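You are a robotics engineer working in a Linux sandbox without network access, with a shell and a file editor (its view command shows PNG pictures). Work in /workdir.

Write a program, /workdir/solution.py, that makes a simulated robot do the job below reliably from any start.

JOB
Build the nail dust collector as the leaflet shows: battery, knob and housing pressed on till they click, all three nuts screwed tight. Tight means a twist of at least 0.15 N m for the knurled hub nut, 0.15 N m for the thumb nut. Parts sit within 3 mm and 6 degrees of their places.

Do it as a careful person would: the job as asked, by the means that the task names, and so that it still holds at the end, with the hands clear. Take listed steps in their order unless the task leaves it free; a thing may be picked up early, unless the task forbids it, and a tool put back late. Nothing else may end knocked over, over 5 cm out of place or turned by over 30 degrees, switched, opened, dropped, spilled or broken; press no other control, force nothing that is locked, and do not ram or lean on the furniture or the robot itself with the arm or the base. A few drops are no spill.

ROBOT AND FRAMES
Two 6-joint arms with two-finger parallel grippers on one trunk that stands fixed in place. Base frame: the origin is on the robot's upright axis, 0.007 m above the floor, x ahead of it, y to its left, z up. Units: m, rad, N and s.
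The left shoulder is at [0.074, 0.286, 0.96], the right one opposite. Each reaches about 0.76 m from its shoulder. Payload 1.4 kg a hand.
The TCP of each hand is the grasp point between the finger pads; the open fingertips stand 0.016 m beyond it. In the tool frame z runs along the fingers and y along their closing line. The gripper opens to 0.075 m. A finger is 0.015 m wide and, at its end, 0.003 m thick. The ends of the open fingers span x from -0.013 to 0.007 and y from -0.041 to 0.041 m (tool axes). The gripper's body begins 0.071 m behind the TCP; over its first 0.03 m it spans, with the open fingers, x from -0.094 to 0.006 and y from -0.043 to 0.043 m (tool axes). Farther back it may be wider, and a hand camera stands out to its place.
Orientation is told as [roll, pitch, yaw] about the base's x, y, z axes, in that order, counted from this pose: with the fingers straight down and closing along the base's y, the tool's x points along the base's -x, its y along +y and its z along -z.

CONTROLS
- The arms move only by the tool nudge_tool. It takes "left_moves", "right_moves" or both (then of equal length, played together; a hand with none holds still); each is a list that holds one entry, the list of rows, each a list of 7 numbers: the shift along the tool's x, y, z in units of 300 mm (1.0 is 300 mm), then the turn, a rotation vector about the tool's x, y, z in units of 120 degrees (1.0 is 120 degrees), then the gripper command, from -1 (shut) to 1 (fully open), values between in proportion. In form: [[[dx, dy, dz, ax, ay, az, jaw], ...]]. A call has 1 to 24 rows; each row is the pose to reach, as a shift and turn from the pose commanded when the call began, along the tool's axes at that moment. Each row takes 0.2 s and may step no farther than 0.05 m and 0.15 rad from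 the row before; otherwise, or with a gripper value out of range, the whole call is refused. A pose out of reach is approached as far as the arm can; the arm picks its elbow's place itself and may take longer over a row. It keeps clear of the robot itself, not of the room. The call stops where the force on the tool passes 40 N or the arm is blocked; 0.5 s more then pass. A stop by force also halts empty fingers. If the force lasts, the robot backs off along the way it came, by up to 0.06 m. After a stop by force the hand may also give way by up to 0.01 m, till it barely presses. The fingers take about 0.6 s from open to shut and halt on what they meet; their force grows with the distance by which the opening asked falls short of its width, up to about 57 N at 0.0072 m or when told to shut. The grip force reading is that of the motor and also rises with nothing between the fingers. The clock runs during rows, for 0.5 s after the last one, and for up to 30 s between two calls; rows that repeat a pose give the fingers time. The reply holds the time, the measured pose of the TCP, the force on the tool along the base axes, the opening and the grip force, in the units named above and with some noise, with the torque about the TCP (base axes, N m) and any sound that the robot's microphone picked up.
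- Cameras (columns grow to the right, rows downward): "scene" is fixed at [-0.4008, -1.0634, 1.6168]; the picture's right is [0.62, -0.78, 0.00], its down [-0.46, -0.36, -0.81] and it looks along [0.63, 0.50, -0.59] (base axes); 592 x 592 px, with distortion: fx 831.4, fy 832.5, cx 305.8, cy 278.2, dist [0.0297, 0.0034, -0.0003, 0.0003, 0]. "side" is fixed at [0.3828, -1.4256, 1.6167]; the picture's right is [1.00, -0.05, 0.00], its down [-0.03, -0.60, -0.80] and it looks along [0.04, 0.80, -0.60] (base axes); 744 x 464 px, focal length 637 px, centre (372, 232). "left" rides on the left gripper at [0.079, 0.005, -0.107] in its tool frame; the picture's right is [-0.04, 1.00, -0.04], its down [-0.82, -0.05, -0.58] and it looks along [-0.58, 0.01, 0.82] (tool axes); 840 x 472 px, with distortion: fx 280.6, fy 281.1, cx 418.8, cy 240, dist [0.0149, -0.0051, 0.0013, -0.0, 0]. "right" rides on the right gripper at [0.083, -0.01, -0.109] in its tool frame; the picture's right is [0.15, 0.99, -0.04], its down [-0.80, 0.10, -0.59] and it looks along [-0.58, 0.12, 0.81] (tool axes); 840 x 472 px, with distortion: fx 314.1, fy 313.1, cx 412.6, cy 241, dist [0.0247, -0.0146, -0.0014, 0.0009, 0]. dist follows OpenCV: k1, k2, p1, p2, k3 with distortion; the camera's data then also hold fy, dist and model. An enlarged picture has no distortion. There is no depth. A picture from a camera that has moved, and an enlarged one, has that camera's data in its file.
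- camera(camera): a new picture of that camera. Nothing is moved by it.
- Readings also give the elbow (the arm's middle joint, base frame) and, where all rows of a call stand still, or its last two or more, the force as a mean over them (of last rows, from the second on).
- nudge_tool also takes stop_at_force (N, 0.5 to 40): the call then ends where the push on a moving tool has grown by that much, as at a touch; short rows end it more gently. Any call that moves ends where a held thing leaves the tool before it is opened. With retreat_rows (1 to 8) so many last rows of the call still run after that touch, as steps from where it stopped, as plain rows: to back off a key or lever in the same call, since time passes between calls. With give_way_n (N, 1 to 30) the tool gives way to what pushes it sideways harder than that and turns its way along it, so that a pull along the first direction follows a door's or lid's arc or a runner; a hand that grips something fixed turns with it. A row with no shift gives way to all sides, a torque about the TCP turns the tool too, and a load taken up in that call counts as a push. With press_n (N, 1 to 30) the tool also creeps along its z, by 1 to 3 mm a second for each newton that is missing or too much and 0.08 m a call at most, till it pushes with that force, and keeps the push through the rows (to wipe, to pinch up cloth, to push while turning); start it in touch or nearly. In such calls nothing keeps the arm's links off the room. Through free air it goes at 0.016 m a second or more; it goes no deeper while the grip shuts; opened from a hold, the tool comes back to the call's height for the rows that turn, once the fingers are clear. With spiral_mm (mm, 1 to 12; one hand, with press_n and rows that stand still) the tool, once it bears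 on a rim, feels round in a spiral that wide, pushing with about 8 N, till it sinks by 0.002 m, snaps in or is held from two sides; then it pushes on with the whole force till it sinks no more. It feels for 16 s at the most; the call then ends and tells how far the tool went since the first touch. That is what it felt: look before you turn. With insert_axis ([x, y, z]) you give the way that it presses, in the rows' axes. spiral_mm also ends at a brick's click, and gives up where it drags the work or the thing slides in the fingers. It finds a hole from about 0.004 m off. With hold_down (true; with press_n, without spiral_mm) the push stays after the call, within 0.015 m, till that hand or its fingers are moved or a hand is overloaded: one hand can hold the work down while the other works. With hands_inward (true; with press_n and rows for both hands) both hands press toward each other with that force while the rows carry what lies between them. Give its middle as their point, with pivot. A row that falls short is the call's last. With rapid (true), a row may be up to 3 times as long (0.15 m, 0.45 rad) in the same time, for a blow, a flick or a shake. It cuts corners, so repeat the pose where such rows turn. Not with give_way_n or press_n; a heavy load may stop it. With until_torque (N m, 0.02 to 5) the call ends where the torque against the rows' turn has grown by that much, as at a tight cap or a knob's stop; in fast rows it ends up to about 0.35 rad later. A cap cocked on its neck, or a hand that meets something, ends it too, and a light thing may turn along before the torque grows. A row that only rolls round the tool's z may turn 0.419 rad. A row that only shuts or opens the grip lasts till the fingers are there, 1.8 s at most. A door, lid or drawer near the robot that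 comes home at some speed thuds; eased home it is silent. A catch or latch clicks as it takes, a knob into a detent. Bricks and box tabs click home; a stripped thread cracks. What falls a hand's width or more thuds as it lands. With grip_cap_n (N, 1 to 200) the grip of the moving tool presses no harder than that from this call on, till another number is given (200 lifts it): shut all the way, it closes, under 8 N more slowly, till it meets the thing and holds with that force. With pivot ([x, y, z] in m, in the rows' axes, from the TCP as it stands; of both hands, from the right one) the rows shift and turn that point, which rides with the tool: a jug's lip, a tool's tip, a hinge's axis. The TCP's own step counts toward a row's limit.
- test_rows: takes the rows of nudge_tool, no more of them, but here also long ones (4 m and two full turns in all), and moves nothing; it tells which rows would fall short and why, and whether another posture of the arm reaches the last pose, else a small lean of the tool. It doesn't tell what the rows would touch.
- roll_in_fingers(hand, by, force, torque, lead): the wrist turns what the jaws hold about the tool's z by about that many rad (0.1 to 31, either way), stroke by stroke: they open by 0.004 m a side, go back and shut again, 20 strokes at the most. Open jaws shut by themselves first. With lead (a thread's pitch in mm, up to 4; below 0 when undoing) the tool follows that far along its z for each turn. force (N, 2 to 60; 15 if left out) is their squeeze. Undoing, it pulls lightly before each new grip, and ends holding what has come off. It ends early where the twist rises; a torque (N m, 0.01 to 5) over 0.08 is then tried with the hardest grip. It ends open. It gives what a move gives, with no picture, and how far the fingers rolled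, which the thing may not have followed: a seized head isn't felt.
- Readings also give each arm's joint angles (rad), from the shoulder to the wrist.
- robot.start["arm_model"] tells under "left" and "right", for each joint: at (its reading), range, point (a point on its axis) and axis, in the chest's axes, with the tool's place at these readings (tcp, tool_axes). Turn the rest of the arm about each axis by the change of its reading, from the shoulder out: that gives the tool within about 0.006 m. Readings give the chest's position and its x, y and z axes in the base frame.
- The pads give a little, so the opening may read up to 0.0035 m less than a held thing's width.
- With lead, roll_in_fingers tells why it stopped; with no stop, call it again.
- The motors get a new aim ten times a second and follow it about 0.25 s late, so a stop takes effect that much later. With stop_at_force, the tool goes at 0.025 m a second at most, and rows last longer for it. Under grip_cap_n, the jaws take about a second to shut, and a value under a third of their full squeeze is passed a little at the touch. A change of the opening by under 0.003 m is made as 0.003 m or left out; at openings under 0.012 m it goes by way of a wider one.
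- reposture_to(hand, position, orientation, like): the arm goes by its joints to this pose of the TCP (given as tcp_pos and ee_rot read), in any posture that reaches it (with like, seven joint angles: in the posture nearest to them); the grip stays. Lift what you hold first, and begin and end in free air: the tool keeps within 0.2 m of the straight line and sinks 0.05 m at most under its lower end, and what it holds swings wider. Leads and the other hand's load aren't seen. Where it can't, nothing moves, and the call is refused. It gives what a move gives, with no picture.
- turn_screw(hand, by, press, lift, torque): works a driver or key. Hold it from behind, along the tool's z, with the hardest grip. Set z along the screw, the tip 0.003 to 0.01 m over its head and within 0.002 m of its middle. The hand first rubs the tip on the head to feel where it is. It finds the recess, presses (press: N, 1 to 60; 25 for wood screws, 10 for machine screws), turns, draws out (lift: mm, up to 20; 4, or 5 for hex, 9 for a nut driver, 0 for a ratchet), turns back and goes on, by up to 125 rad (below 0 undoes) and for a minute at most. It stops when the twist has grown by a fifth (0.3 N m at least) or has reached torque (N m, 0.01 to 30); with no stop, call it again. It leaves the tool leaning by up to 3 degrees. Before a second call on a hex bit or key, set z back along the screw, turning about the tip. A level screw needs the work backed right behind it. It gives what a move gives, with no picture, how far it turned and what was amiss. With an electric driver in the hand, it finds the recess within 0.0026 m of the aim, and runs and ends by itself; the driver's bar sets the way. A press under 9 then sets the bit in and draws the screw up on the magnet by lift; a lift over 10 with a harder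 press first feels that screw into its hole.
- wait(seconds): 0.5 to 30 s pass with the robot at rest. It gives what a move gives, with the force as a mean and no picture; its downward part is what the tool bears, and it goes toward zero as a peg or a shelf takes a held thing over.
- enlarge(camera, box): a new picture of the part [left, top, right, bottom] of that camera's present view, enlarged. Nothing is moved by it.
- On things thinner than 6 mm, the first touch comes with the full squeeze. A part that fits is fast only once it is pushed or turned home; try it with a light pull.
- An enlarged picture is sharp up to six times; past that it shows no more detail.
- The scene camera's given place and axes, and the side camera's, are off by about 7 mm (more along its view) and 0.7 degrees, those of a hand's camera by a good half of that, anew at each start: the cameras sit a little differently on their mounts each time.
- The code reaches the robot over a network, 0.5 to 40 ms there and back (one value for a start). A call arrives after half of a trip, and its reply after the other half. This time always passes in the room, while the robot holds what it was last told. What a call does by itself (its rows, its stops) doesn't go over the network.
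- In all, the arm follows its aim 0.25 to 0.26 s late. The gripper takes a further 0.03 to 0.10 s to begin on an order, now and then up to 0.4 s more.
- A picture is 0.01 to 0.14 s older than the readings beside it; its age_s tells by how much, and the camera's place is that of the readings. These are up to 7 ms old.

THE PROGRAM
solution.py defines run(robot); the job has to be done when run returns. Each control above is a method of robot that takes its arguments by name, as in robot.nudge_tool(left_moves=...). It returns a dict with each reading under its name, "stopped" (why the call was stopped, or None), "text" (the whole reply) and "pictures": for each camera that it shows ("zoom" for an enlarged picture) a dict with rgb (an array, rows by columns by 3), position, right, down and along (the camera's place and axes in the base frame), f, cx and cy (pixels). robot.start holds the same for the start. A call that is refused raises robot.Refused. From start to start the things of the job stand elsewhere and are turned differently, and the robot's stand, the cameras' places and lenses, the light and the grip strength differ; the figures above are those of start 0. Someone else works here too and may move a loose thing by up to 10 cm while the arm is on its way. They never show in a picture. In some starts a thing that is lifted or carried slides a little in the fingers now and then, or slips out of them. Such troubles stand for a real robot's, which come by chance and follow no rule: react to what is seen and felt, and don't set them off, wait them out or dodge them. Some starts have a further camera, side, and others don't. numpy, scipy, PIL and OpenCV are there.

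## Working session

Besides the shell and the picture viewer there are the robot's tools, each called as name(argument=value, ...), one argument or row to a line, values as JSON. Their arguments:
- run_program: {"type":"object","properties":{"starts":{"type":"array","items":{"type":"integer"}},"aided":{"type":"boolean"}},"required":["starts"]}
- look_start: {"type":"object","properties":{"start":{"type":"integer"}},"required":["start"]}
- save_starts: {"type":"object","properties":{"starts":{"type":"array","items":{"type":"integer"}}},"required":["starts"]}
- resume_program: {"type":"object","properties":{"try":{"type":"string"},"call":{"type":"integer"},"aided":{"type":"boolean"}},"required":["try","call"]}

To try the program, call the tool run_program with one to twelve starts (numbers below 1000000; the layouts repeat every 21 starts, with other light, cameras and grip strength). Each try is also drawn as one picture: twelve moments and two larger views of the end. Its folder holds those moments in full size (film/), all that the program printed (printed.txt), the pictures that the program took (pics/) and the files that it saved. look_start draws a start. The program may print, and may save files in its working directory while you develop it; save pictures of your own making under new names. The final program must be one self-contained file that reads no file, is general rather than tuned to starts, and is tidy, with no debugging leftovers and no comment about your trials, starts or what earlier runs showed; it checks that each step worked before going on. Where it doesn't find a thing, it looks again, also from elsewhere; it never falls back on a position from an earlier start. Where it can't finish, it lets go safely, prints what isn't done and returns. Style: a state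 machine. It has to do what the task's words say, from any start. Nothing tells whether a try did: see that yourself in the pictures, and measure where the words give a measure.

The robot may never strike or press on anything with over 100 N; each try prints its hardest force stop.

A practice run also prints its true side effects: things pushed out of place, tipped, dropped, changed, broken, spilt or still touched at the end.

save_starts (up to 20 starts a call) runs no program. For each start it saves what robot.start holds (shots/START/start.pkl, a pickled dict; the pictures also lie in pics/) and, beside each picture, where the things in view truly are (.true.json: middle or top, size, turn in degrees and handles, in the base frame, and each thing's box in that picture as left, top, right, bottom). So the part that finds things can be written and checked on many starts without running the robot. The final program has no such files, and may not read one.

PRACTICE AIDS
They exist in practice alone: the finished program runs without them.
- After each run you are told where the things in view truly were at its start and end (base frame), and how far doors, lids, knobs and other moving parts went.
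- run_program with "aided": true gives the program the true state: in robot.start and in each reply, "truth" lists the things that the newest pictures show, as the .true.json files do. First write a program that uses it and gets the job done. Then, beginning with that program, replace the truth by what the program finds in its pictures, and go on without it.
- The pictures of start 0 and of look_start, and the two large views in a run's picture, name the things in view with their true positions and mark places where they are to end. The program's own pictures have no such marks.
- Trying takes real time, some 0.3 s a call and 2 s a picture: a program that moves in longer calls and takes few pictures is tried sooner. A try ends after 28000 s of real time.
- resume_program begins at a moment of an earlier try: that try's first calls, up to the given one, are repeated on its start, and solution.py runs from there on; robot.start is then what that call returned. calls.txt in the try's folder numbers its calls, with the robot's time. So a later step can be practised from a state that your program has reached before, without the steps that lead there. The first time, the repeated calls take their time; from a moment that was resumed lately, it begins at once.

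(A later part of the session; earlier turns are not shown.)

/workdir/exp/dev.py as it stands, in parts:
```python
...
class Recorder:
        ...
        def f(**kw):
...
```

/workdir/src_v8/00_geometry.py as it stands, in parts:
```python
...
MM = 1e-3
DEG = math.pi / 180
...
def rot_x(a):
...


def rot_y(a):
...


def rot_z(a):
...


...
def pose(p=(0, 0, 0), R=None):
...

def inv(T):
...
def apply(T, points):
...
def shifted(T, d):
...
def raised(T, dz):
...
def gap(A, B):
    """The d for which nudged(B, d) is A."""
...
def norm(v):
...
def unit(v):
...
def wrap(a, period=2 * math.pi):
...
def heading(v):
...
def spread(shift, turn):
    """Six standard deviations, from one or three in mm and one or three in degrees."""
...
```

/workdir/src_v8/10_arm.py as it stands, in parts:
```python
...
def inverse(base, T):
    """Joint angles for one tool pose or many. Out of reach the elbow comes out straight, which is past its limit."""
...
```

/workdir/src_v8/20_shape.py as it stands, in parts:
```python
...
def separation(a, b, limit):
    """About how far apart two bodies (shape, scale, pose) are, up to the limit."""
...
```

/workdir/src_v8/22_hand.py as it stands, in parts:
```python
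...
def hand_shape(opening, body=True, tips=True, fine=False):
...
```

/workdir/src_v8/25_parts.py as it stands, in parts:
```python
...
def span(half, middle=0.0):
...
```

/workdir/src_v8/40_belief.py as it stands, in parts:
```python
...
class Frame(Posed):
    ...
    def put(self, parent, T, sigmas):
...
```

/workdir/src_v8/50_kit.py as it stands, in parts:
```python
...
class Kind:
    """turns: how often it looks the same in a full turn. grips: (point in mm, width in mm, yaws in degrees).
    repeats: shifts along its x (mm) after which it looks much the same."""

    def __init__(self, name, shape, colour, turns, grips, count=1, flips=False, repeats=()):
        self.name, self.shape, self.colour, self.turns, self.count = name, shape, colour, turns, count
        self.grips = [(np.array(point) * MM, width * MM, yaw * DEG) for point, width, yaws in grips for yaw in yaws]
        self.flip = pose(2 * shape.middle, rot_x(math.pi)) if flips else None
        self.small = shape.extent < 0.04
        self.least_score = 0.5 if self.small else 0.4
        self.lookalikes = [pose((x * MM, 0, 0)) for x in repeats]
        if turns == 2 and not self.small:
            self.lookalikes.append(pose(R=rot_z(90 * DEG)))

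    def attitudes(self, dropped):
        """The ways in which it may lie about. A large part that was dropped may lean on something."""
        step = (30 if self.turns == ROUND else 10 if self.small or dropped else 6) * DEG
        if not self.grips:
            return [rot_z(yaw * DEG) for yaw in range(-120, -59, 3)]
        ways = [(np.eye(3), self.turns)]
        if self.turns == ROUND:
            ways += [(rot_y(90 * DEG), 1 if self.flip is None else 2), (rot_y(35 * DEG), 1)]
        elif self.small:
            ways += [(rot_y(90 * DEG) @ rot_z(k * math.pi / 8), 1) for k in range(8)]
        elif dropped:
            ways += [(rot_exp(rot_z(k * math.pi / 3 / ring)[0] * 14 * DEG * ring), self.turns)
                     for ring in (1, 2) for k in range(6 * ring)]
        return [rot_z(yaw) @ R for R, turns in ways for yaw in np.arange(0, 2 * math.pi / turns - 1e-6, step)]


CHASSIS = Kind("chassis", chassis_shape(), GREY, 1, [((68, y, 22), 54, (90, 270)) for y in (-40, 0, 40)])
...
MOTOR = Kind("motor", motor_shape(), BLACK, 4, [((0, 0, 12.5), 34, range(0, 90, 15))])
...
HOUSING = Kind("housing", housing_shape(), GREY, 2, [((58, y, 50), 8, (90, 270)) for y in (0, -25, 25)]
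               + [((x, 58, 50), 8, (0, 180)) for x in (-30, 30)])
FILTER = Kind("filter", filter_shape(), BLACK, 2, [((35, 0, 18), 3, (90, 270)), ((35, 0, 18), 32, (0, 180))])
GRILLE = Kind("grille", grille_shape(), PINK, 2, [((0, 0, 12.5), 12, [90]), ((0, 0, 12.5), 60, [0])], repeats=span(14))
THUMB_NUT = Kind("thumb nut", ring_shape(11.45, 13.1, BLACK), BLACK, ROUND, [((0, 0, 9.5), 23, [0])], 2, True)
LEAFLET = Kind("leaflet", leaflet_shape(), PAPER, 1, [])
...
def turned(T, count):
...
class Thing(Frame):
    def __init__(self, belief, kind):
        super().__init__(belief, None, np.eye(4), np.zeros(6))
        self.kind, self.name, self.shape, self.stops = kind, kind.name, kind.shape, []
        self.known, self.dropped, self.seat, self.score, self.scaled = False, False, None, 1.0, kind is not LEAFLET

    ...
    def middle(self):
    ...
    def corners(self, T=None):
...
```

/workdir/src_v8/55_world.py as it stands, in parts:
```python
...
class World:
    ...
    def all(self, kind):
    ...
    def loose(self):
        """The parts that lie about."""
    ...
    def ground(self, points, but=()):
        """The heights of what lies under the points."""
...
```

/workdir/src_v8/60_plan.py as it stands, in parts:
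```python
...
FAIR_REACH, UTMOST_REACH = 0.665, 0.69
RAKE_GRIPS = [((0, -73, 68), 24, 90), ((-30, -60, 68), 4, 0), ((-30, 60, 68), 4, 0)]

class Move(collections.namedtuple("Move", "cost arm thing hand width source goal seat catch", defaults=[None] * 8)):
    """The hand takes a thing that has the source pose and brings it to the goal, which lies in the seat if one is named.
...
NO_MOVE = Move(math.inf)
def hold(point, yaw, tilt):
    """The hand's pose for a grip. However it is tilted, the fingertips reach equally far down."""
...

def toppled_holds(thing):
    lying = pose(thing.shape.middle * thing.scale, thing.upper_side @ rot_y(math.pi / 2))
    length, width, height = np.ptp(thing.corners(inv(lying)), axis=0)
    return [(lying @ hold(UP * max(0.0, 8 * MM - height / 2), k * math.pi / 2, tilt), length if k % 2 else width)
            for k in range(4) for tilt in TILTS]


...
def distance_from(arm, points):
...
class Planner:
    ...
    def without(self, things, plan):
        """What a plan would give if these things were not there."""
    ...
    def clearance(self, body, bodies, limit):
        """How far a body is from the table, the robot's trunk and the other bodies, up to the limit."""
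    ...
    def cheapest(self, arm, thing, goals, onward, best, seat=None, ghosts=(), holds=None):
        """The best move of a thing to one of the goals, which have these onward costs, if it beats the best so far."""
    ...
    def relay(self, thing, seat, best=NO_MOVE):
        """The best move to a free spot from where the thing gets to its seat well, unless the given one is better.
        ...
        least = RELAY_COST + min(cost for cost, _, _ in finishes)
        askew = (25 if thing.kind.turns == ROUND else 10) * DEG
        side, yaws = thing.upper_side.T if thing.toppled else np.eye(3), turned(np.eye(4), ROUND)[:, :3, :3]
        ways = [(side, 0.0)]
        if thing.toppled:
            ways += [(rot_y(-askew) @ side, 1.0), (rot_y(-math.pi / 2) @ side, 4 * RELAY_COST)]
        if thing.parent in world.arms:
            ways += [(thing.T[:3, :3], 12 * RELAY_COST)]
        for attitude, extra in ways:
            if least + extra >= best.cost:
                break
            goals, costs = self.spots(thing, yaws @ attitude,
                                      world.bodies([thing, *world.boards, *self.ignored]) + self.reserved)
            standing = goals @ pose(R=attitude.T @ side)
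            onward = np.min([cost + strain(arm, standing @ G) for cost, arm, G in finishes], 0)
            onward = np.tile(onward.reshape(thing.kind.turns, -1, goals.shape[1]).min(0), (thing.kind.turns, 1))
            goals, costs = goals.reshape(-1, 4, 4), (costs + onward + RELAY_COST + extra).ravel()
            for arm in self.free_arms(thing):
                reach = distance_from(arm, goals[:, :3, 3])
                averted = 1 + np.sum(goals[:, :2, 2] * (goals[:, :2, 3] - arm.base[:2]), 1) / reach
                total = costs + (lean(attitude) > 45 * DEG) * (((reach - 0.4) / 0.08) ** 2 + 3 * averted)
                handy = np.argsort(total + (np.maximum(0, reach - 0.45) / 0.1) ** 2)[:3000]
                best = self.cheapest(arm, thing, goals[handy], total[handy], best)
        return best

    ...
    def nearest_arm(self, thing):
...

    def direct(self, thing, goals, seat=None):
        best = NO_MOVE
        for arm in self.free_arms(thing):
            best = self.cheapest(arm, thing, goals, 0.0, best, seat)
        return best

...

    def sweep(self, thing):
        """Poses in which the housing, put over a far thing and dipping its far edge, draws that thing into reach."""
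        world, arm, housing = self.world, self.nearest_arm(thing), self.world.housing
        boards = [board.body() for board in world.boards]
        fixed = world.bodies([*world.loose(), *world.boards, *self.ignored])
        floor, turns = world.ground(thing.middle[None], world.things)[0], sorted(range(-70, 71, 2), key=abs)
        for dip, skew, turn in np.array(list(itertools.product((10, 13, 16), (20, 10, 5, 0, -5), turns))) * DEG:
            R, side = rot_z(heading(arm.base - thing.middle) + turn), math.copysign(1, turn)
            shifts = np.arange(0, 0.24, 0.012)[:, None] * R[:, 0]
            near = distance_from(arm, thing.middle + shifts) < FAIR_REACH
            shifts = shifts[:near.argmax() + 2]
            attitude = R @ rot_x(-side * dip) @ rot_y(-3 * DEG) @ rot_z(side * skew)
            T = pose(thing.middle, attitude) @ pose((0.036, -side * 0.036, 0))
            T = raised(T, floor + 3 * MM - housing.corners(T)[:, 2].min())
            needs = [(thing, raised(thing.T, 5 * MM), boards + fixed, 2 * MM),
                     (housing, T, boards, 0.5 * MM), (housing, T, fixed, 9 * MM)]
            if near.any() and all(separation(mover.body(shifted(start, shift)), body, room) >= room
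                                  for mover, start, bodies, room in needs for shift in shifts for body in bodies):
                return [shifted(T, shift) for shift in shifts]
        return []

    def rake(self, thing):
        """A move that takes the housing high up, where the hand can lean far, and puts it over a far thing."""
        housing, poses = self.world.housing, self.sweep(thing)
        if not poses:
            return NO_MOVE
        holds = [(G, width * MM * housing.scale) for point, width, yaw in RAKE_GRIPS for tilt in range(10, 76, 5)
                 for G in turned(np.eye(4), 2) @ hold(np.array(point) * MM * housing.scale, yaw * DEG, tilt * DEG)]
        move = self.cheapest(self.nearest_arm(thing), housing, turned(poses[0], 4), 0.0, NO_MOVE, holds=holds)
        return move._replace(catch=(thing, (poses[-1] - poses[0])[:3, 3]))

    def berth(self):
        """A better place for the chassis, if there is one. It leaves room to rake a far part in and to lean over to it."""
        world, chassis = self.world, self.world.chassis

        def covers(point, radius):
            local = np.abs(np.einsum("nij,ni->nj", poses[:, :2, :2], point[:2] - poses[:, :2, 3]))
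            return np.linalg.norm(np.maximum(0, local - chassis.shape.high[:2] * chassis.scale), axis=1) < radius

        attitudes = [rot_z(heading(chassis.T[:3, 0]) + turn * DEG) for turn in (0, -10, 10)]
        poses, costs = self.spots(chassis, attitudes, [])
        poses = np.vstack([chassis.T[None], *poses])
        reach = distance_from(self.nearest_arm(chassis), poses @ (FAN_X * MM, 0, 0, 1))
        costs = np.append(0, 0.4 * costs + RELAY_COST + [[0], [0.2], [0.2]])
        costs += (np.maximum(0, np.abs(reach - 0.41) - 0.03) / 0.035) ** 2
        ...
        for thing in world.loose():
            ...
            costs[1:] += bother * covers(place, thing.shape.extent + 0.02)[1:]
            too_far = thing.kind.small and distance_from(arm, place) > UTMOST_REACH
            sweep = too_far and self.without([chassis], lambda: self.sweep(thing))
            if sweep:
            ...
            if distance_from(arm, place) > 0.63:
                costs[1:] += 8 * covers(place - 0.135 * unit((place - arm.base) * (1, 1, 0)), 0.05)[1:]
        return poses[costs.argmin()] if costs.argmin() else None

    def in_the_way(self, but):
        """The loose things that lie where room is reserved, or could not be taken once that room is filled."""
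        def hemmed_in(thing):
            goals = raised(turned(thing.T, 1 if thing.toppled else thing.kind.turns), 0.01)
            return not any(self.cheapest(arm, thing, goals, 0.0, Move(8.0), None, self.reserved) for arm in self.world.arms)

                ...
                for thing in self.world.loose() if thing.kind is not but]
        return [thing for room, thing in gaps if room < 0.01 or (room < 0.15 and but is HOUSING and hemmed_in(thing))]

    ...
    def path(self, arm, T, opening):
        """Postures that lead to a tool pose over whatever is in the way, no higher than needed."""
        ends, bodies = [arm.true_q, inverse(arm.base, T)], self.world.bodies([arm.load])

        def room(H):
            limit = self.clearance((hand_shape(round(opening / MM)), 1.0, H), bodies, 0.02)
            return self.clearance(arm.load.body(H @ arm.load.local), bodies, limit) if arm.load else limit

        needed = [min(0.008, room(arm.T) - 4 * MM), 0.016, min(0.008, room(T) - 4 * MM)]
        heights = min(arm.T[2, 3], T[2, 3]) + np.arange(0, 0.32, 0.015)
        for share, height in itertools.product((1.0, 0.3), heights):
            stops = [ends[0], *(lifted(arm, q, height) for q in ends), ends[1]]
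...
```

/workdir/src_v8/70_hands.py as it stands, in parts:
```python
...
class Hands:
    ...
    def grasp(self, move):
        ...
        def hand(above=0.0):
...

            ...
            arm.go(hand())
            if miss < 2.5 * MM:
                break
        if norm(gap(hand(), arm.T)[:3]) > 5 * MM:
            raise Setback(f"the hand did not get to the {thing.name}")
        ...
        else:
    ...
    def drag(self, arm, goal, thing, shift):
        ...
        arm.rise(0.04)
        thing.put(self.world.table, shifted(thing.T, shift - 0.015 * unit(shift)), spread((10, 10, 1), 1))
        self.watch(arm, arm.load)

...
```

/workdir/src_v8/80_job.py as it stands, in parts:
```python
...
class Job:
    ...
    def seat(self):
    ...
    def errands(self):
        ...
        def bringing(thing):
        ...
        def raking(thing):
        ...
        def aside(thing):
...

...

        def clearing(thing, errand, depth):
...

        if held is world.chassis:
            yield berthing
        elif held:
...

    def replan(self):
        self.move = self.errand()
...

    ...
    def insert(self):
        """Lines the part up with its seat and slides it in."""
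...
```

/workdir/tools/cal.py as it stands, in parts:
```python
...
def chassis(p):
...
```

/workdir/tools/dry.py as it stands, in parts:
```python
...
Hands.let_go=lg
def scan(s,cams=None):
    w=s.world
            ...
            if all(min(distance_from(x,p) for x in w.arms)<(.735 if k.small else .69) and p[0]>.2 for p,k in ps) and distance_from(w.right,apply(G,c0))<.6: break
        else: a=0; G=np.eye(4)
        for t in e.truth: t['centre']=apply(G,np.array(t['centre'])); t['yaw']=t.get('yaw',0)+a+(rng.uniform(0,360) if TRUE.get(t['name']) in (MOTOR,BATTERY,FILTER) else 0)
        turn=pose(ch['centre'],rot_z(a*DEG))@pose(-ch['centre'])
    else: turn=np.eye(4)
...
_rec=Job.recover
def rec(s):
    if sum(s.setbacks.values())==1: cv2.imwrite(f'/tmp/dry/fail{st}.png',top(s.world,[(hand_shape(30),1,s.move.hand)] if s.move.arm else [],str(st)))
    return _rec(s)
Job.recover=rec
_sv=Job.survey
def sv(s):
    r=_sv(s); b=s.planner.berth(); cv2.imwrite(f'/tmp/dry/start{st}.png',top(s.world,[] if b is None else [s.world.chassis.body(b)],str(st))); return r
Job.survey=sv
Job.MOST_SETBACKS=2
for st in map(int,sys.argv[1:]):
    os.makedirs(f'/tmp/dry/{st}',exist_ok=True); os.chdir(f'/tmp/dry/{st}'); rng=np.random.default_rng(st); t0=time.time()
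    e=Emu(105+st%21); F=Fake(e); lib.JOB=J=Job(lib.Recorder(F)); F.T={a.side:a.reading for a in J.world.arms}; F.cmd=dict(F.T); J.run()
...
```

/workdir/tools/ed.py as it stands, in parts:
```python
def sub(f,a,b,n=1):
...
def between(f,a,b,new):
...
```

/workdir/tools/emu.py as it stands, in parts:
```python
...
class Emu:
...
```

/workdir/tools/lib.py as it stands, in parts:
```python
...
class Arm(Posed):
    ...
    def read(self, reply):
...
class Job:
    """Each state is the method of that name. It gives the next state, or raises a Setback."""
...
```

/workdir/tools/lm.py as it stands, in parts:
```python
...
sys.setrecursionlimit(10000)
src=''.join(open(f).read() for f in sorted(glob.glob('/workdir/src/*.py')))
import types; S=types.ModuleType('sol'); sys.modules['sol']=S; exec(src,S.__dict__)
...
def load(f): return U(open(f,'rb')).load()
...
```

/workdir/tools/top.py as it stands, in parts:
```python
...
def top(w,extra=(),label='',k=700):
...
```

View /tmp/m.png

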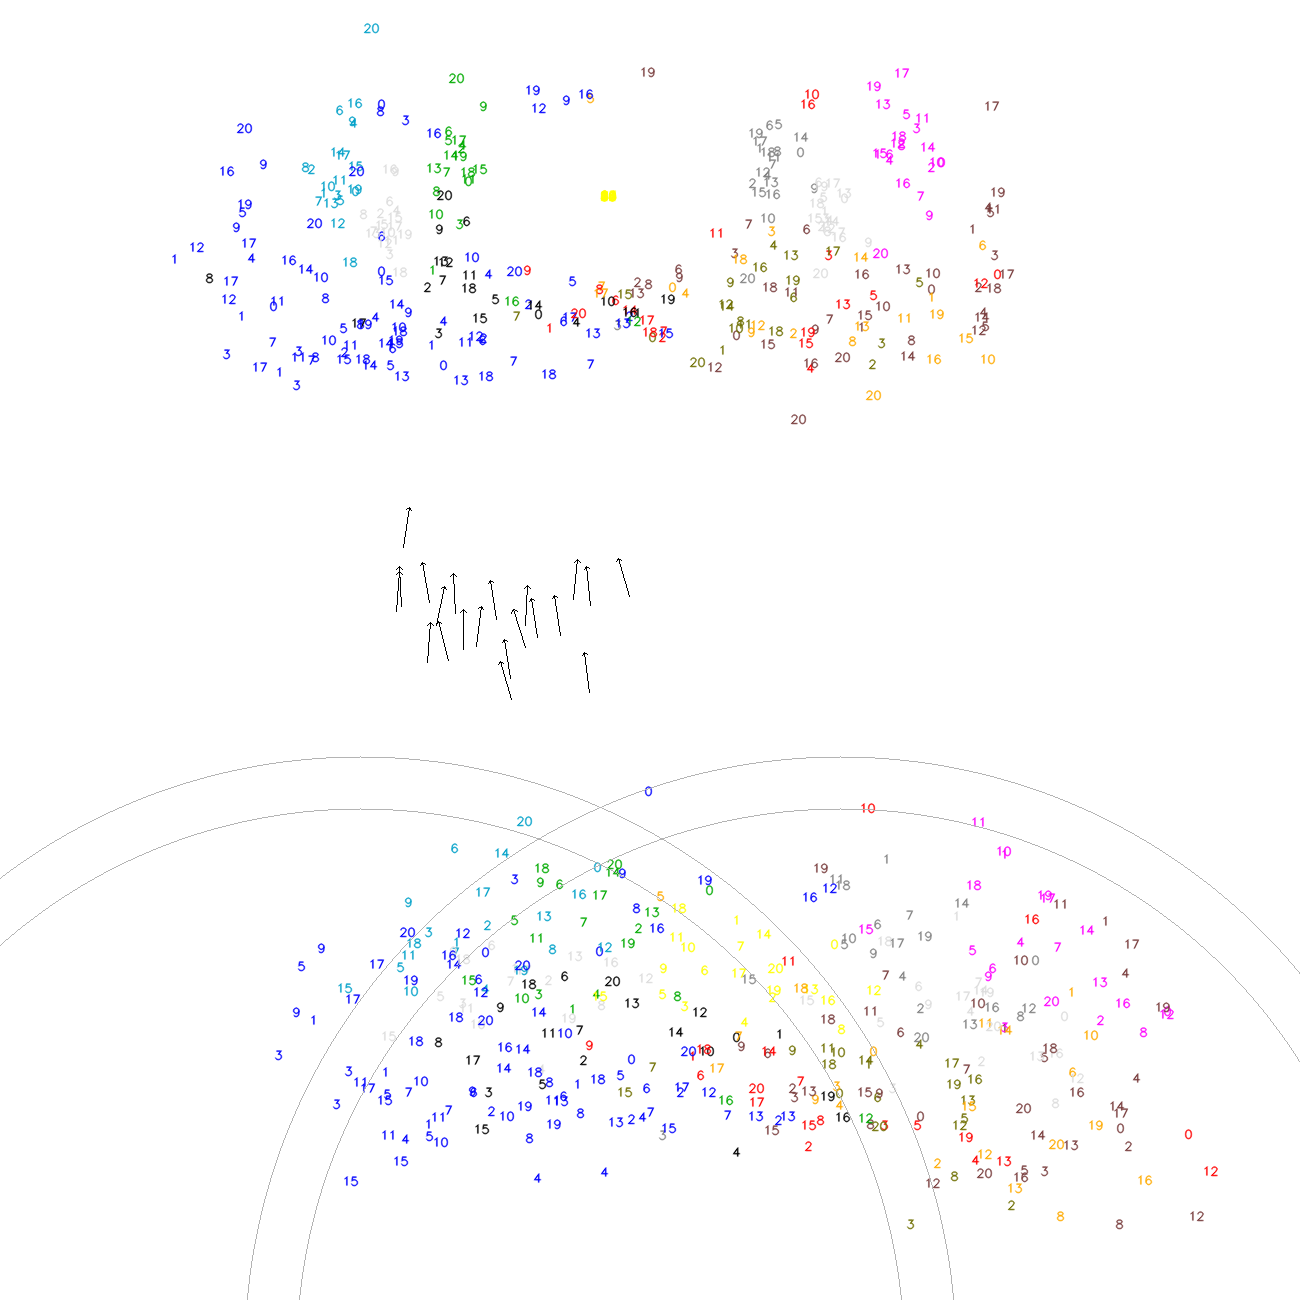

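```bash
cd /workdir && cat > /tmp/cross.py <<'E'
import sys; sys.path.insert(0,'/workdir/tools')
import emu,lib; from emu import *
names=['fan damper','fan motor','impeller','pleated filter','top grille','battery pack','speed knob','knurled hub nut','fan housing','thumb nut']
E=[Emu(s) for s in range(105,126)]
def fr(e):
    ch=[t for t in e.truth if 'chassis' in t['name']][0]; b=[t['yaw'] for t in e.truth if 'board' in t['name']]
    y=np.mean([wrap(v*DEG,math.pi/2) for v in b]) if b else (ch['yaw']+90)*DEG
    return pose(ch['centre'],rot_z(y))
F=[fr(e) for e in E]; print([round(heading(f[:3,0])/DEG) for f in F])
c=collections.defaultdict(list); n=0; anyf=0
for i,e in enumerate(E):
    for j in range(21):
        G=F[j]@inv(F[i]); n+=1; bad=0
        for nm in names:
            r=max([min(math.hypot(*(apply(G,np.array(t['centre']))[:2]-(.06,y))) for y in (.3,-.3)) for t in e.truth if t['name']==nm])
            if r>(.75 if 'housing' in nm else .68): c[nm].append((round(r,3),i,j)); bad=1
        anyf+=bad
print(anyf/n)
for k,v in c.items(): print(k,'%.1f%%'%(100*len(v)/n),np.percentile([x[0] for x in v],[25,50,75,100]))
import pickle; pickle.dump(dict(c),open('/tmp/cross.pkl','wb'))
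E
python /tmp/cross.py
```

```text
[-20, 6, -11, -11, 11, -12, -6, -4, -16, 0, 15, 10, -16, -4, -6, 1, -4, -1, 4, -1, -5]
0.10884353741496598
fan damper 4.5% [0.685  0.7015 0.7165 0.738 ]
top grille 4.8% [0.697 0.702 0.716 0.742]
fan housing 1.1% [0.761 0.768 0.779 0.808]
thumb nut 2.3% [0.691  0.6995 0.713  0.726 ]
knurled hub nut 0.2% [0.711 0.711 0.711 0.711]
impeller 2.0% [0.686 0.687 0.692 0.714]
speed knob 0.7% [0.6845 0.687  0.6875 0.688 ]
```

```bash
cd /workdir && cat tools/ed.py && cat > /tmp/e.py <<'E'
import sys; sys.path.insert(0,'/workdir/tools')
from ed import *
import os; os.chdir('/workdir')
s=open('tools/dry.py').read()
if 'st>=2100' not in s:
    s=s.replace("""        else: a=0; G=np.eye(4)
""","""        else: a=0; G=np.eye(4)
        if st>=2100: G=pose((0,0,0))@fr(Emu(105+st//21%100%21))@inv(fr(e)); G[2,3]=0; a=heading(G[:3,0])/DEG
""")
    s=s.replace("def scan(s,cams=None):","""def fr(e):
    ch=[t for t in e.truth if 'chassis' in t['name']][0]; b=[t['yaw'] for t in e.truth if 'board' in t['name']]
    return pose(ch['centre'],rot_z(np.mean([wrap(v*DEG,math.pi/2) for v in b]) if b else (ch['yaw']+90)*DEG))
def scan(s,cams=None):""",1)
    s=s.replace("    return _rec(s)\n","    return _rec(s)\n_un=Job.uncover\ndef un(s):\n    if not sum(s.setbacks.values()):\n        cv2.imwrite(f'/tmp/dry/stuck{st}.png',top(s.world,s.planner.reserved,str(st)))\n        if os.environ.get('HOOK'): exec(open(os.environ['HOOK']).read(),dict(globals(),J=s))\n    return _un(s)\nJob.uncover=un\n",1)
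    open('tools/dry.py','w').write(s)
import pickle
c=pickle.load(open('/tmp/cross.pkl','rb'))
L=sorted({2100+21*j+i for v in c.values() for r,i,j in v}); open('/tmp/cross.txt','w').write(' '.join(map(str,L))); print(len(L),L)
E
python /tmp/e.py; grep -n "extent\|self.middle" src/20_shape.py; grep -n "def separation" -A16 src/20_shape.py; cat > drl <<'E'
#!/bin/bash
cd /workdir; cat src/*.py > tools/lib.py; export OMP_NUM_THREADS=1; A=(); B=(); k=0
for s in "$@"; do if ((k++%2)); then A+=($s); else B+=($s); fi; done
(python tools/dry.py ${A[@]} > /tmp/a.txt 2>&1 &  python tools/dry.py ${B[@]} >/tmp/b.txt 2>&1; wait); cat /tmp/a.txt /tmp/b.txt | grep -v "is built\|^Not done" | uniq | sed 's/ sim [0-9]*//; s/ hits [0-9]*//' | cut -c1-150
E
chmod +x drl
```

```text
def sub(f,a,b,n=1):
    s=open(f).read(); assert a in s,(f,a); open(f,'w').write(s.replace(a,b) if n==0 else s.replace(a,b,n))
def between(f,a,b,new):
    s=open(f).read(); i=s.index(a); j=s.index(b,i) if b else len(s); open(f,'w').write(s[:i]+new+s[j:])
48 [2100, 2103, 2104, 2106, 2108, 2109, 2116, 2117, 2119, 2120, 2121, 2123, 2126, 2129, 2130, 2131, 2132, 2137, 2138, 2140, 2267, 2310, 2315, 2318, 2321, 2327, 2329, 2336, 2339, 2340, 2347, 2348, 2350, 2394, 2397, 2400, 2403, 2407, 2411, 2413, 2414, 2483, 2486, 2487, 2490, 2494, 2495, 2497]
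115:        self.middle = (self.low + self.high) / 2
116:        self.extent = np.linalg.norm(self.corners - self.middle, axis=1).max()
160:                shape.extent * scale + other.extent * other_scale + limit):
155:def separation(a, b, limit):
156-    """About how far apart two bodies (shape, scale, pose) are, up to the limit."""
157-    for (shape, scale, T), (other, other_scale, other_T) in ((a, b), (b, a)):
158-        relative = inv(T) @ other_T
159-        if norm(apply(relative, other.middle * other_scale) - shape.middle * scale) > (
160-                shape.extent * scale + other.extent * other_scale + limit):
161-            break
162-        points = apply(relative, other.probes * other_scale) / scale
163-        points = points[np.all((points > shape.low - abs(limit)) & (points < shape.high + abs(limit)), 1)]
164-        if len(points):
165-            limit = min(limit, shape.distance(points).min() * scale)
166-    return limit
```

```bash
cd /workdir && diff -rq src src_v8; cat > /tmp/e.py <<'E'
import sys; sys.path.insert(0,'/workdir/tools')
from ed import *
import os; os.chdir('/workdir/src')
# guards
sub('70_hands.py',"""            if miss < 2.5 * MM:
                break
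        if norm(gap(hand(), arm.T)[:3]) > 5 * MM:""","""            if miss < 2.5 * MM or arm.force[2] > 2 * self.TOUCH:
                break
        if norm(gap(hand(), arm.T)[:3]) > 5 * MM or arm.force[2] > 2 * self.TOUCH:""")
sub('60_plan.py',"""        ends, bodies = [arm.true_q, inverse(arm.base, T)], self.world.bodies([arm.load])

        def room(H):
            limit = self.clearance((hand_shape(round(opening / MM)), 1.0, H), bodies, 0.02)
            return self.clearance(arm.load.body(H @ arm.load.local), bodies, limit) if arm.load else limit

        needed = [min(0.008, room(arm.T) - 4 * MM), 0.016, min(0.008, room(T) - 4 * MM)]
""","""        ends, bodies = [arm.true_q, inverse(arm.base, T)], self.world.bodies([arm.load])
        headroom = 0.028 if arm.load is self.world.housing else 0.016

        def room(H):
            limit = self.clearance((hand_shape(round(opening / MM)), 1.0, H), bodies, headroom + 4 * MM)
            return self.clearance(arm.load.body(H @ arm.load.local), bodies, limit) if arm.load else limit

        needed = [min(0.008, room(arm.T) - 4 * MM), headroom, min(0.008, room(T) - 4 * MM)]
""")
# rake for any part
sub('60_plan.py',"""    def direct(self, thing, goals, seat=None):""","""    def is_far(self, thing, reach=FAIR_REACH):
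        return thing.kind is not HOUSING and distance_from(self.nearest_arm(thing), thing.middle) > reach

    def direct(self, thing, goals, seat=None):""")
between('60_plan.py',"    def sweep(self, thing):","    def rake(self, thing):",'''    def sweep(self, thing):
        """Poses in which the housing, put over a far thing, draws that thing into reach.

        It dips its far edge behind a small thing, and takes a flat one by its handle."""
        world, arm, housing = self.world, self.nearest_arm(thing), self.world.housing
        boards = [board.body() for board in world.boards]
        fixed = world.bodies([*world.loose(), *world.boards, *self.ignored])
        floor, turns = world.ground(thing.middle[None], world.things)[0], sorted(range(-70, 71, 2), key=abs)
        dips, nod, offset, slack = ((10, 13, 16), 3, 0.036, 0.0) if thing.kind.small else ((0,), 0, 0.0, 0.04)
        for dip, skew, turn in np.array(list(itertools.product(dips, (20, 10, 5, 0, -5), turns))) * DEG:
            R, side = rot_z(heading(arm.base - thing.middle) + turn), math.copysign(1, turn)
            shifts = np.arange(0, 0.24, 0.012)[:, None] * R[:, 0]
            near = distance_from(arm, thing.middle + shifts - slack * R[:, 0]) < FAIR_REACH
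            shifts = shifts[:near.argmax() + 2]
            attitude = R @ rot_x(-side * dip) @ rot_y(-nod * DEG) @ rot_z(side * skew)
            T = pose(thing.middle, attitude) @ pose((offset, -side * offset, 0))
            T = raised(T, floor + thing.kind.brim + 3 * MM - housing.corners(T)[:, 2].min())
            needs = [(thing, raised(thing.T, 5 * MM), boards + fixed, 2 * MM),
                     (housing, T, boards, 0.5 * MM), (housing, T, fixed, 9 * MM)]
            if near.any() and all(separation(mover.body(shifted(start, shift)), body, room) >= room
                                  for mover, start, bodies, room in needs for shift in shifts for body in bodies):
                return [shifted(T, shift) for shift in shifts]
        return []

    def swath(self, thing):
        """The room that it takes to rake a thing in."""
        poses = self.sweep(thing)
        return [body for T in poses
                for body in (self.world.housing.body(T), thing.body(shifted(thing.T, (T - poses[0])[:3, 3])))]

''')
sub('60_plan.py',"""            too_far = thing.kind.small and distance_from(arm, place) > UTMOST_REACH
            sweep = too_far and self.without""","""            sweep = self.is_far(thing, UTMOST_REACH) and self.without""")
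sub('50_kit.py',"""    repeats: shifts along its x (mm) after which it looks much the same.\"\"\"

    def __init__(self, name, shape, colour, turns, grips, count=1, flips=False, repeats=()):
        self.name, self.shape, self.colour, self.turns, self.count = name, shape, colour, turns, count
""","""    repeats: shifts along its x (mm) after which it looks much the same. brim: its height (mm) beside the handle.\"\"\"

    def __init__(self, name, shape, colour, turns, grips, count=1, flips=False, repeats=(), brim=0):
        self.name, self.shape, self.colour, self.turns, self.count, self.brim = name, shape, colour, turns, count, brim * MM
""")
sub('50_kit.py',"""[((35, 0, 18), 3, (90, 270)), ((35, 0, 18), 32, (0, 180))])""","""[((35, 0, 18), 3, (90, 270)), ((35, 0, 18), 32, (0, 180))], brim=12)""")
sub('50_kit.py',"""((0, 0, 12.5), 60, [0])], repeats=span(14))""","""((0, 0, 12.5), 60, [0])],
              repeats=span(14), brim=6)""")
between('80_job.py',"        if held is world.chassis:\n            yield berthing","    def replan(self):",'''        def fetching(things, errand):
            planner.reserved = reserved
            yield from map(errand, things)
            for depth, thing in itertools.product((0, 1), things):
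                planner.reserved = reserved
                yield from clearing(thing, errand(thing), depth)
            for thing in things:
                if planner.is_far(thing) and world.housing in world.loose():
                    planner.reserved = reserved + planner.swath(thing)
                    yield from map(aside, planner.in_the_way(HOUSING))
                    yield raking(thing)
                    yield from clearing(world.housing, raking(thing), 0)
                    if len(world.housing.stops) < 2:
                        yield aside(world.housing)

        # The housing is the only rake, so whatever lies far off is fetched before it goes on.
        outliers = [thing for thing in world.loose()
                    if seat.kind is HOUSING and (planner.is_far(thing) or thing.raked and not thing.stops)]
        reserved = [other.body() for other in self.seats if other.kind is HOUSING and not other.done]
        if held is world.chassis:
            yield berthing
        elif held:
            due = held.kind is seat.kind and self.berthed and self.fumbles < 2 and not (self.to_put_aside or outliers)
            yield bringing(held) if due else aside(held)
        if held:
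            yield lambda: self.picked
        if self.to_put_aside:
            yield aside(self.to_put_aside[0])
            return
        if not self.berthed:
            planner.reserved = [world.chassis.body(self.berth)]
            yield from [aside(thing) for thing in planner.in_the_way(CHASSIS)] or [berthing]
            self.berthed = True
        planner.reserved = [seat.body()]
        blockers = planner.in_the_way(seat.kind) if self.moves[seat] < 4 + self.setbacks[seat] else []
        planner.reserved = reserved
        yield from map(aside, blockers)
        yield from fetching(outliers if self.moves[seat] < self.MOST_MOVES - 8 else [], aside)
        yield from fetching(sorted((thing for thing in world.loose() if thing.kind is seat.kind),
                                   key=lambda thing: norm(thing.middle - seat.pose()[:3, 3])), bringing)

''')
sub('50_kit.py',"""        self.kind, self.name, self.shape, self.stops = kind, kind.name, kind.shape, []""","""        self.kind, self.name, self.shape, self.stops, self.raked = kind, kind.name, kind.shape, [], False""")
sub('70_hands.py',"""        thing.put(self.world.table, shifted(thing.T, shift - 0.015 * unit(shift)), spread((10, 10, 1), 1))
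""","""        slack = 0.035 if thing.kind is GRILLE else 0.015
        thing.put(self.world.table, shifted(thing.T, shift - slack * unit(shift)), spread((10, 10, 1), 1))
        thing.raked = True
""")
E
python /tmp/e.py; ./b exp/dev.py; time ./drl $(cut -d' ' -f1-24 /tmp/cross.txt)
```

```text
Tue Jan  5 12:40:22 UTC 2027
UNCOVER: no damper is in sight and in reach
2103 moves 11 cpu 67 r 0.505->0.505  battR dampL dampL dampL housL housR
UNCOVER: no housing is in sight and in reach
2106 moves 11 cpu 24 r 0.505->0.505  battR impeR
UNCOVER: no housing is in sight and in reach
2109 moves 16 cpu 28 r 0.505->0.494 (279, -0.6) battR dampR dampL housL housL dampL impeR
UNCOVER: no housing is in sight and in reach
2117 moves 14 cpu 23 r 0.505->0.505 (252, -0.9) battR dampL dampL dampL impeR
UNCOVER: no impeller is in sight and in reach
2120 moves 14 cpu 23 r 0.505->0.447 (17, -0.4) knobR dampR chasR battR dampR dampR dampL
2123 moves 25 cpu 21 r 0.552->0.446 (283, -0.6) knobR dampR dampR nutR chasR battR impeL grilR housL grilR
2129 moves 28 cpu 35 r 0.552->0.451 (540, -0.4) knobR nutR chasR battR housL dampL impeR filtR housR housR grilR grilR filtL
2131 moves 27 cpu 26 r 0.552->0.451 (444, -1.1) motoR chasR filtR knobR battR dampL dampL impeR filtR housL grilR nutR
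UNCOVER: no damper is in sight and in reach
2137 moves 13 cpu 83 r 0.552->0.552 (32, -0.1) filtR knobR battR dampR dampL housR dampR housR
2140 moves 37 cpu 59 r 0.552->0.549 (337, -0.9) housR dampR dampR chasR battR battR impeL impeL housR housR nutR filtR housR housR nutL nutL filtL gri
2310 moves 28 cpu 38 r 0.540->0.461 (538, -0.3) motoR battR nutR chasR dampL impeR housL nutR housR housR grilR grilR filtR
2318 moves 26 cpu 28 r 0.540->0.439 (508, -0.3) knobR nutR chasR battR dampL impeL filtR housR housR grilR grilR
2100 moves 25 cpu 29 r 0.505->0.430 (296, -0.8) nutR chasR battR dampL impeR housR housR dampR housL grilR
UNCOVER: no housing is in sight and in reach
2104 moves 13 cpu 25 r 0.505->0.505  battR dampR dampL impeR
2108 moves 23 cpu 29 r 0.505->0.505  battR dampL impeR housR housR dampR motoL grilR
2116 moves 23 cpu 22 r 0.505->0.505 (451, -0.4) battR dampR dampR dampL housL housL dampL grilR
UNCOVER: no thumb nut is in sight and in reach
2119 moves 21 cpu 20 r 0.505->0.505 (383, -1.2) battR dampR dampL dampL impeR housL grilR
2121 moves 29 cpu 30 r 0.552->0.469  motoR battR nutR chasR knobR dampL housL dampL nutR housR housR grilR grilR filtR
UNCOVER: no hub nut is in sight and in reach
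2126 moves 13 cpu 77 r 0.552->0.552  battR dampL impeR housL housL
2130 moves 23 cpu 17 r 0.552->0.552 (461, -0.5) battR dampR dampL dampL impeR housL grilR grilR
2132 moves 27 cpu 36 r 0.552->0.451 (529, -0.4) motoR chasR battR dampL dampL impeR nutR housR housR grilR grilR filtR
2138 moves 34 cpu 35 r 0.552->0.475 (331, -0.9) knobR nutR dampR chasR battR battR dampL dampL dampL impeR filtR housR housR grilR grilR housR housR n
2267 moves 21 cpu 14 r 0.518->0.518 (433, -0.1) battR dampL dampL impeL housL grilR
APPROACH: no way to go on with this part
UNCOVER: no motor is in sight and in reach
2315 moves 13 cpu 21 r 0.540->0.540 (215, -1.9) battR battR dampL impeL impeR
real	7m35.752s
user	13m12.096s
sys	0m9.027s
```

```bash
cd /workdir && cat > tools/stuck.py <<'E'
import cv2,numpy as np,sys
ims=[cv2.imread(f'/tmp/dry/stuck{n}.png') for n in sys.argv[1:]]
ims=[cv2.resize(i,None,fx=700/i.shape[1],fy=700/i.shape[1],interpolation=cv2.INTER_AREA)[:290] for i in ims if i is not None]
while len(ims)%2: ims.append(ims[0]*0)
cv2.imwrite('/tmp/m.png',np.vstack([np.hstack(ims[i:i+2]) for i in range(0,len(ims),2)]))
E
python tools/stuck.py 2104 2106 2109 2117 2103 2137 2120 2119 2126 2315; grep -B3 -A3 SETBACK /tmp/dry/2315/my.txt | grep STATE | head; grep "STATE approach" /tmp/dry/2315/my.txt | tail -4
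python - <<'E'
import pickle
c=pickle.load(open('/tmp/cross.pkl','rb'))
for s in (2104,2106,2109,2117,2103,2137,2120,2119,2126): print(s,[(k,r) for k,v in c.items() for r,i,j in v if 2100+21*j+i==s])
E
```

```text
[226 p0 341s] STATE choose motor scale 0.923 cpu 347 real 352
[226 p0 341s] STATE approach motor motor right cost 7.2 [ 595. -435.] r 0.54 tilt 21 w 31
[227 p0 344s] STATE recover motor
[231 p0 348s] STATE choose motor scale 0.923 cpu 349 real 353
[231 p0 348s] STATE uncover motor
[231 p0 348s] STATE give_up motor
[231 p0 348s] STATE finish motor scale 0.923 cpu 351 real 356
[176 p0 273s] STATE approach impeller impeller left cost 9.4 [385.  30.] r 0.53 tilt 21 w 30
[192 p0 296s] STATE approach impeller impeller right cost 3.2 seat r 0.46 tilt 21 w 30
[211 p0 324s] STATE approach motor impeller right cost 4.3 [ 565. -300.] r 0.54 tilt 21 w 30
[226 p0 341s] STATE approach motor motor right cost 7.2 [ 595. -435.] r 0.54 tilt 21 w 31
2104 [('fan housing', 0.756)]
2106 [('fan housing', 0.779)]
2109 [('fan damper', 0.702)]
2117 [('fan damper', 0.688), ('fan housing', 0.761)]
2103 [('fan damper', 0.723)]
2137 [('fan damper', 0.681), ('speed knob', 0.688)]
2120 [('fan damper', 0.685), ('fan housing', 0.808), ('impeller', 0.704)]
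2119 [('fan damper', 0.685)]
2126 [('top grille', 0.742), ('thumb nut', 0.701)]
```

View /tmp/m.png

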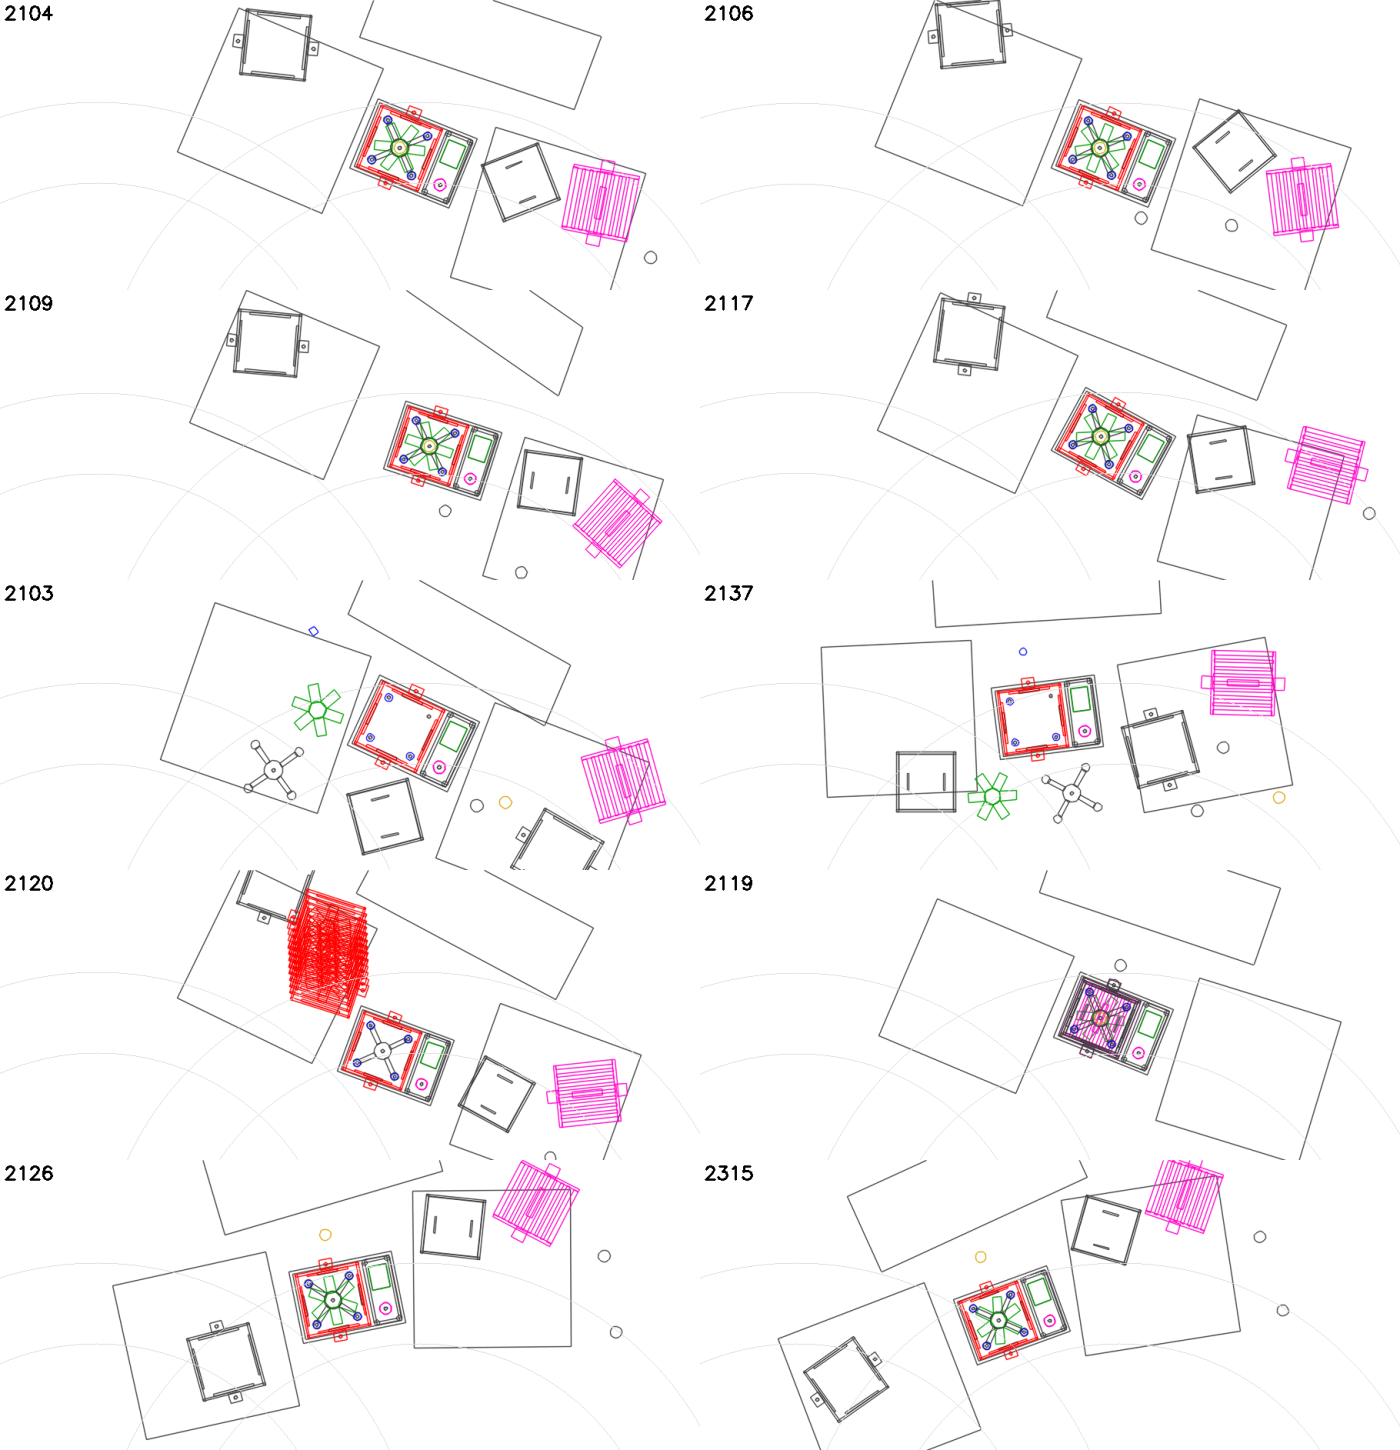

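```bash
cd /workdir && cat > /tmp/e.py <<'E'
import sys; sys.path.insert(0,'/workdir/tools')
from ed import *
import os; os.chdir('/workdir/src')
sub('60_plan.py',"RAKE_GRIPS = ","RIM_GRIPS = ")
sub('60_plan.py',"def toppled_holds(thing):",'''def rim_holds(housing):
    """Holds high up on the housing, where the hand can lean far."""
    return [(G, width * MM * housing.scale) for point, width, yaw in RIM_GRIPS for tilt in range(10, 76, 5)
            for G in turned(np.eye(4), 2) @ hold(np.array(point) * MM * housing.scale, yaw * DEG, tilt * DEG)]


def toppled_holds(thing):''')
between('60_plan.py',"    def rake(self, thing):","        return move._replace(catch",'''    def rake(self, thing):
        """A move that puts the housing over a far thing."""
        housing, poses = self.world.housing, self.sweep(thing)
        if not poses:
            return NO_MOVE
        move = self.cheapest(self.nearest_arm(thing), housing, turned(poses[0], 4), 0.0, NO_MOVE, holds=rim_holds(housing))
''')
sub('60_plan.py',"""        return thing.kind is not HOUSING and distance_from(""","""        return distance_from(""")
sub('60_plan.py',"""            sweep = self.is_far(thing, UTMOST_REACH) and self.without([chassis], lambda: self.sweep(thing))
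""","""            too_far = thing.kind is not HOUSING and self.is_far(thing, UTMOST_REACH)
            sweep = too_far and self.without([chassis], lambda: self.sweep(thing))
""")
sub('60_plan.py',"""                costs[1:] += 8 * covers(place - 0.135 * unit((place - arm.base) * (1, 1, 0)), 0.05)[1:]
""","""                barring = covers(place - 0.135 * unit((place - arm.base) * (1, 1, 0)), 0.05)
                costs[1:] += 8 * barring[1:]
                costs[0] += 40 * (barring[0] and not self.without(world.loose(), lambda: self.relay(thing, None)))
""")
sub('60_plan.py',"""        for attitude, extra in ways:
""","""        holds = rim_holds(thing) if thing.kind is HOUSING and self.is_far(thing, UTMOST_REACH + 0.03) else None
        for attitude, extra in ways:
""")
sub('60_plan.py',"total[handy], best)","total[handy], best, holds=holds)")
sub('60_plan.py',"""    def in_the_way(self, but):
        \"\"\"The loose things that lie where room is reserved, or could not be taken once that room is filled.\"\"\"
""","""    def in_the_way(self, but, later=()):
        \"\"\"The loose things that lie where room is reserved, or could not be taken once the later bodies are there.\"\"\"
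""")
sub('60_plan.py',"Move(8.0), None, self.reserved) for arm","Move(8.0), None, later) for arm")
sub('60_plan.py',"(room < 0.15 and but is HOUSING and hemmed_in(thing))","(room < 0.15 and later and hemmed_in(thing))")
sub('80_job.py',"""                if planner.is_far(thing) and world.housing in world.loose():""","""                if planner.is_far(thing) and thing is not world.housing and world.housing in world.loose():""")
sub('80_job.py',"""        # The housing is the only rake, so whatever lies far off is fetched before it goes on.
        outliers = [thing for thing in world.loose()
                    if seat.kind is HOUSING and (planner.is_far(thing) or thing.raked and not thing.stops)]
""","""        # What lies far off or close behind the chassis is fetched before the fan and the housing bar the way to it.
        tall = seat.kind in (MOTOR, HOUSING)
        outliers = [thing for thing in world.loose()
                    if tall and thing.kind is not HOUSING and (planner.is_far(thing) or thing.raked and not thing.stops)]
""")
sub('80_job.py',"planner.in_the_way(seat.kind) if","planner.in_the_way(seat.kind, reserved * tall) if")
E
python /tmp/e.py; ./b exp/dev.py; time ./drl 2104 2106 2109 2117 2137 2120 2119 2126 2315 $(cut -d' ' -f25-39 /tmp/cross.txt)
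```

```text
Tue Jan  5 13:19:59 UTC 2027
Still running in the background as job /tmp/bash_jobs.1000/fc65d0810b86 (pid 21910).
```

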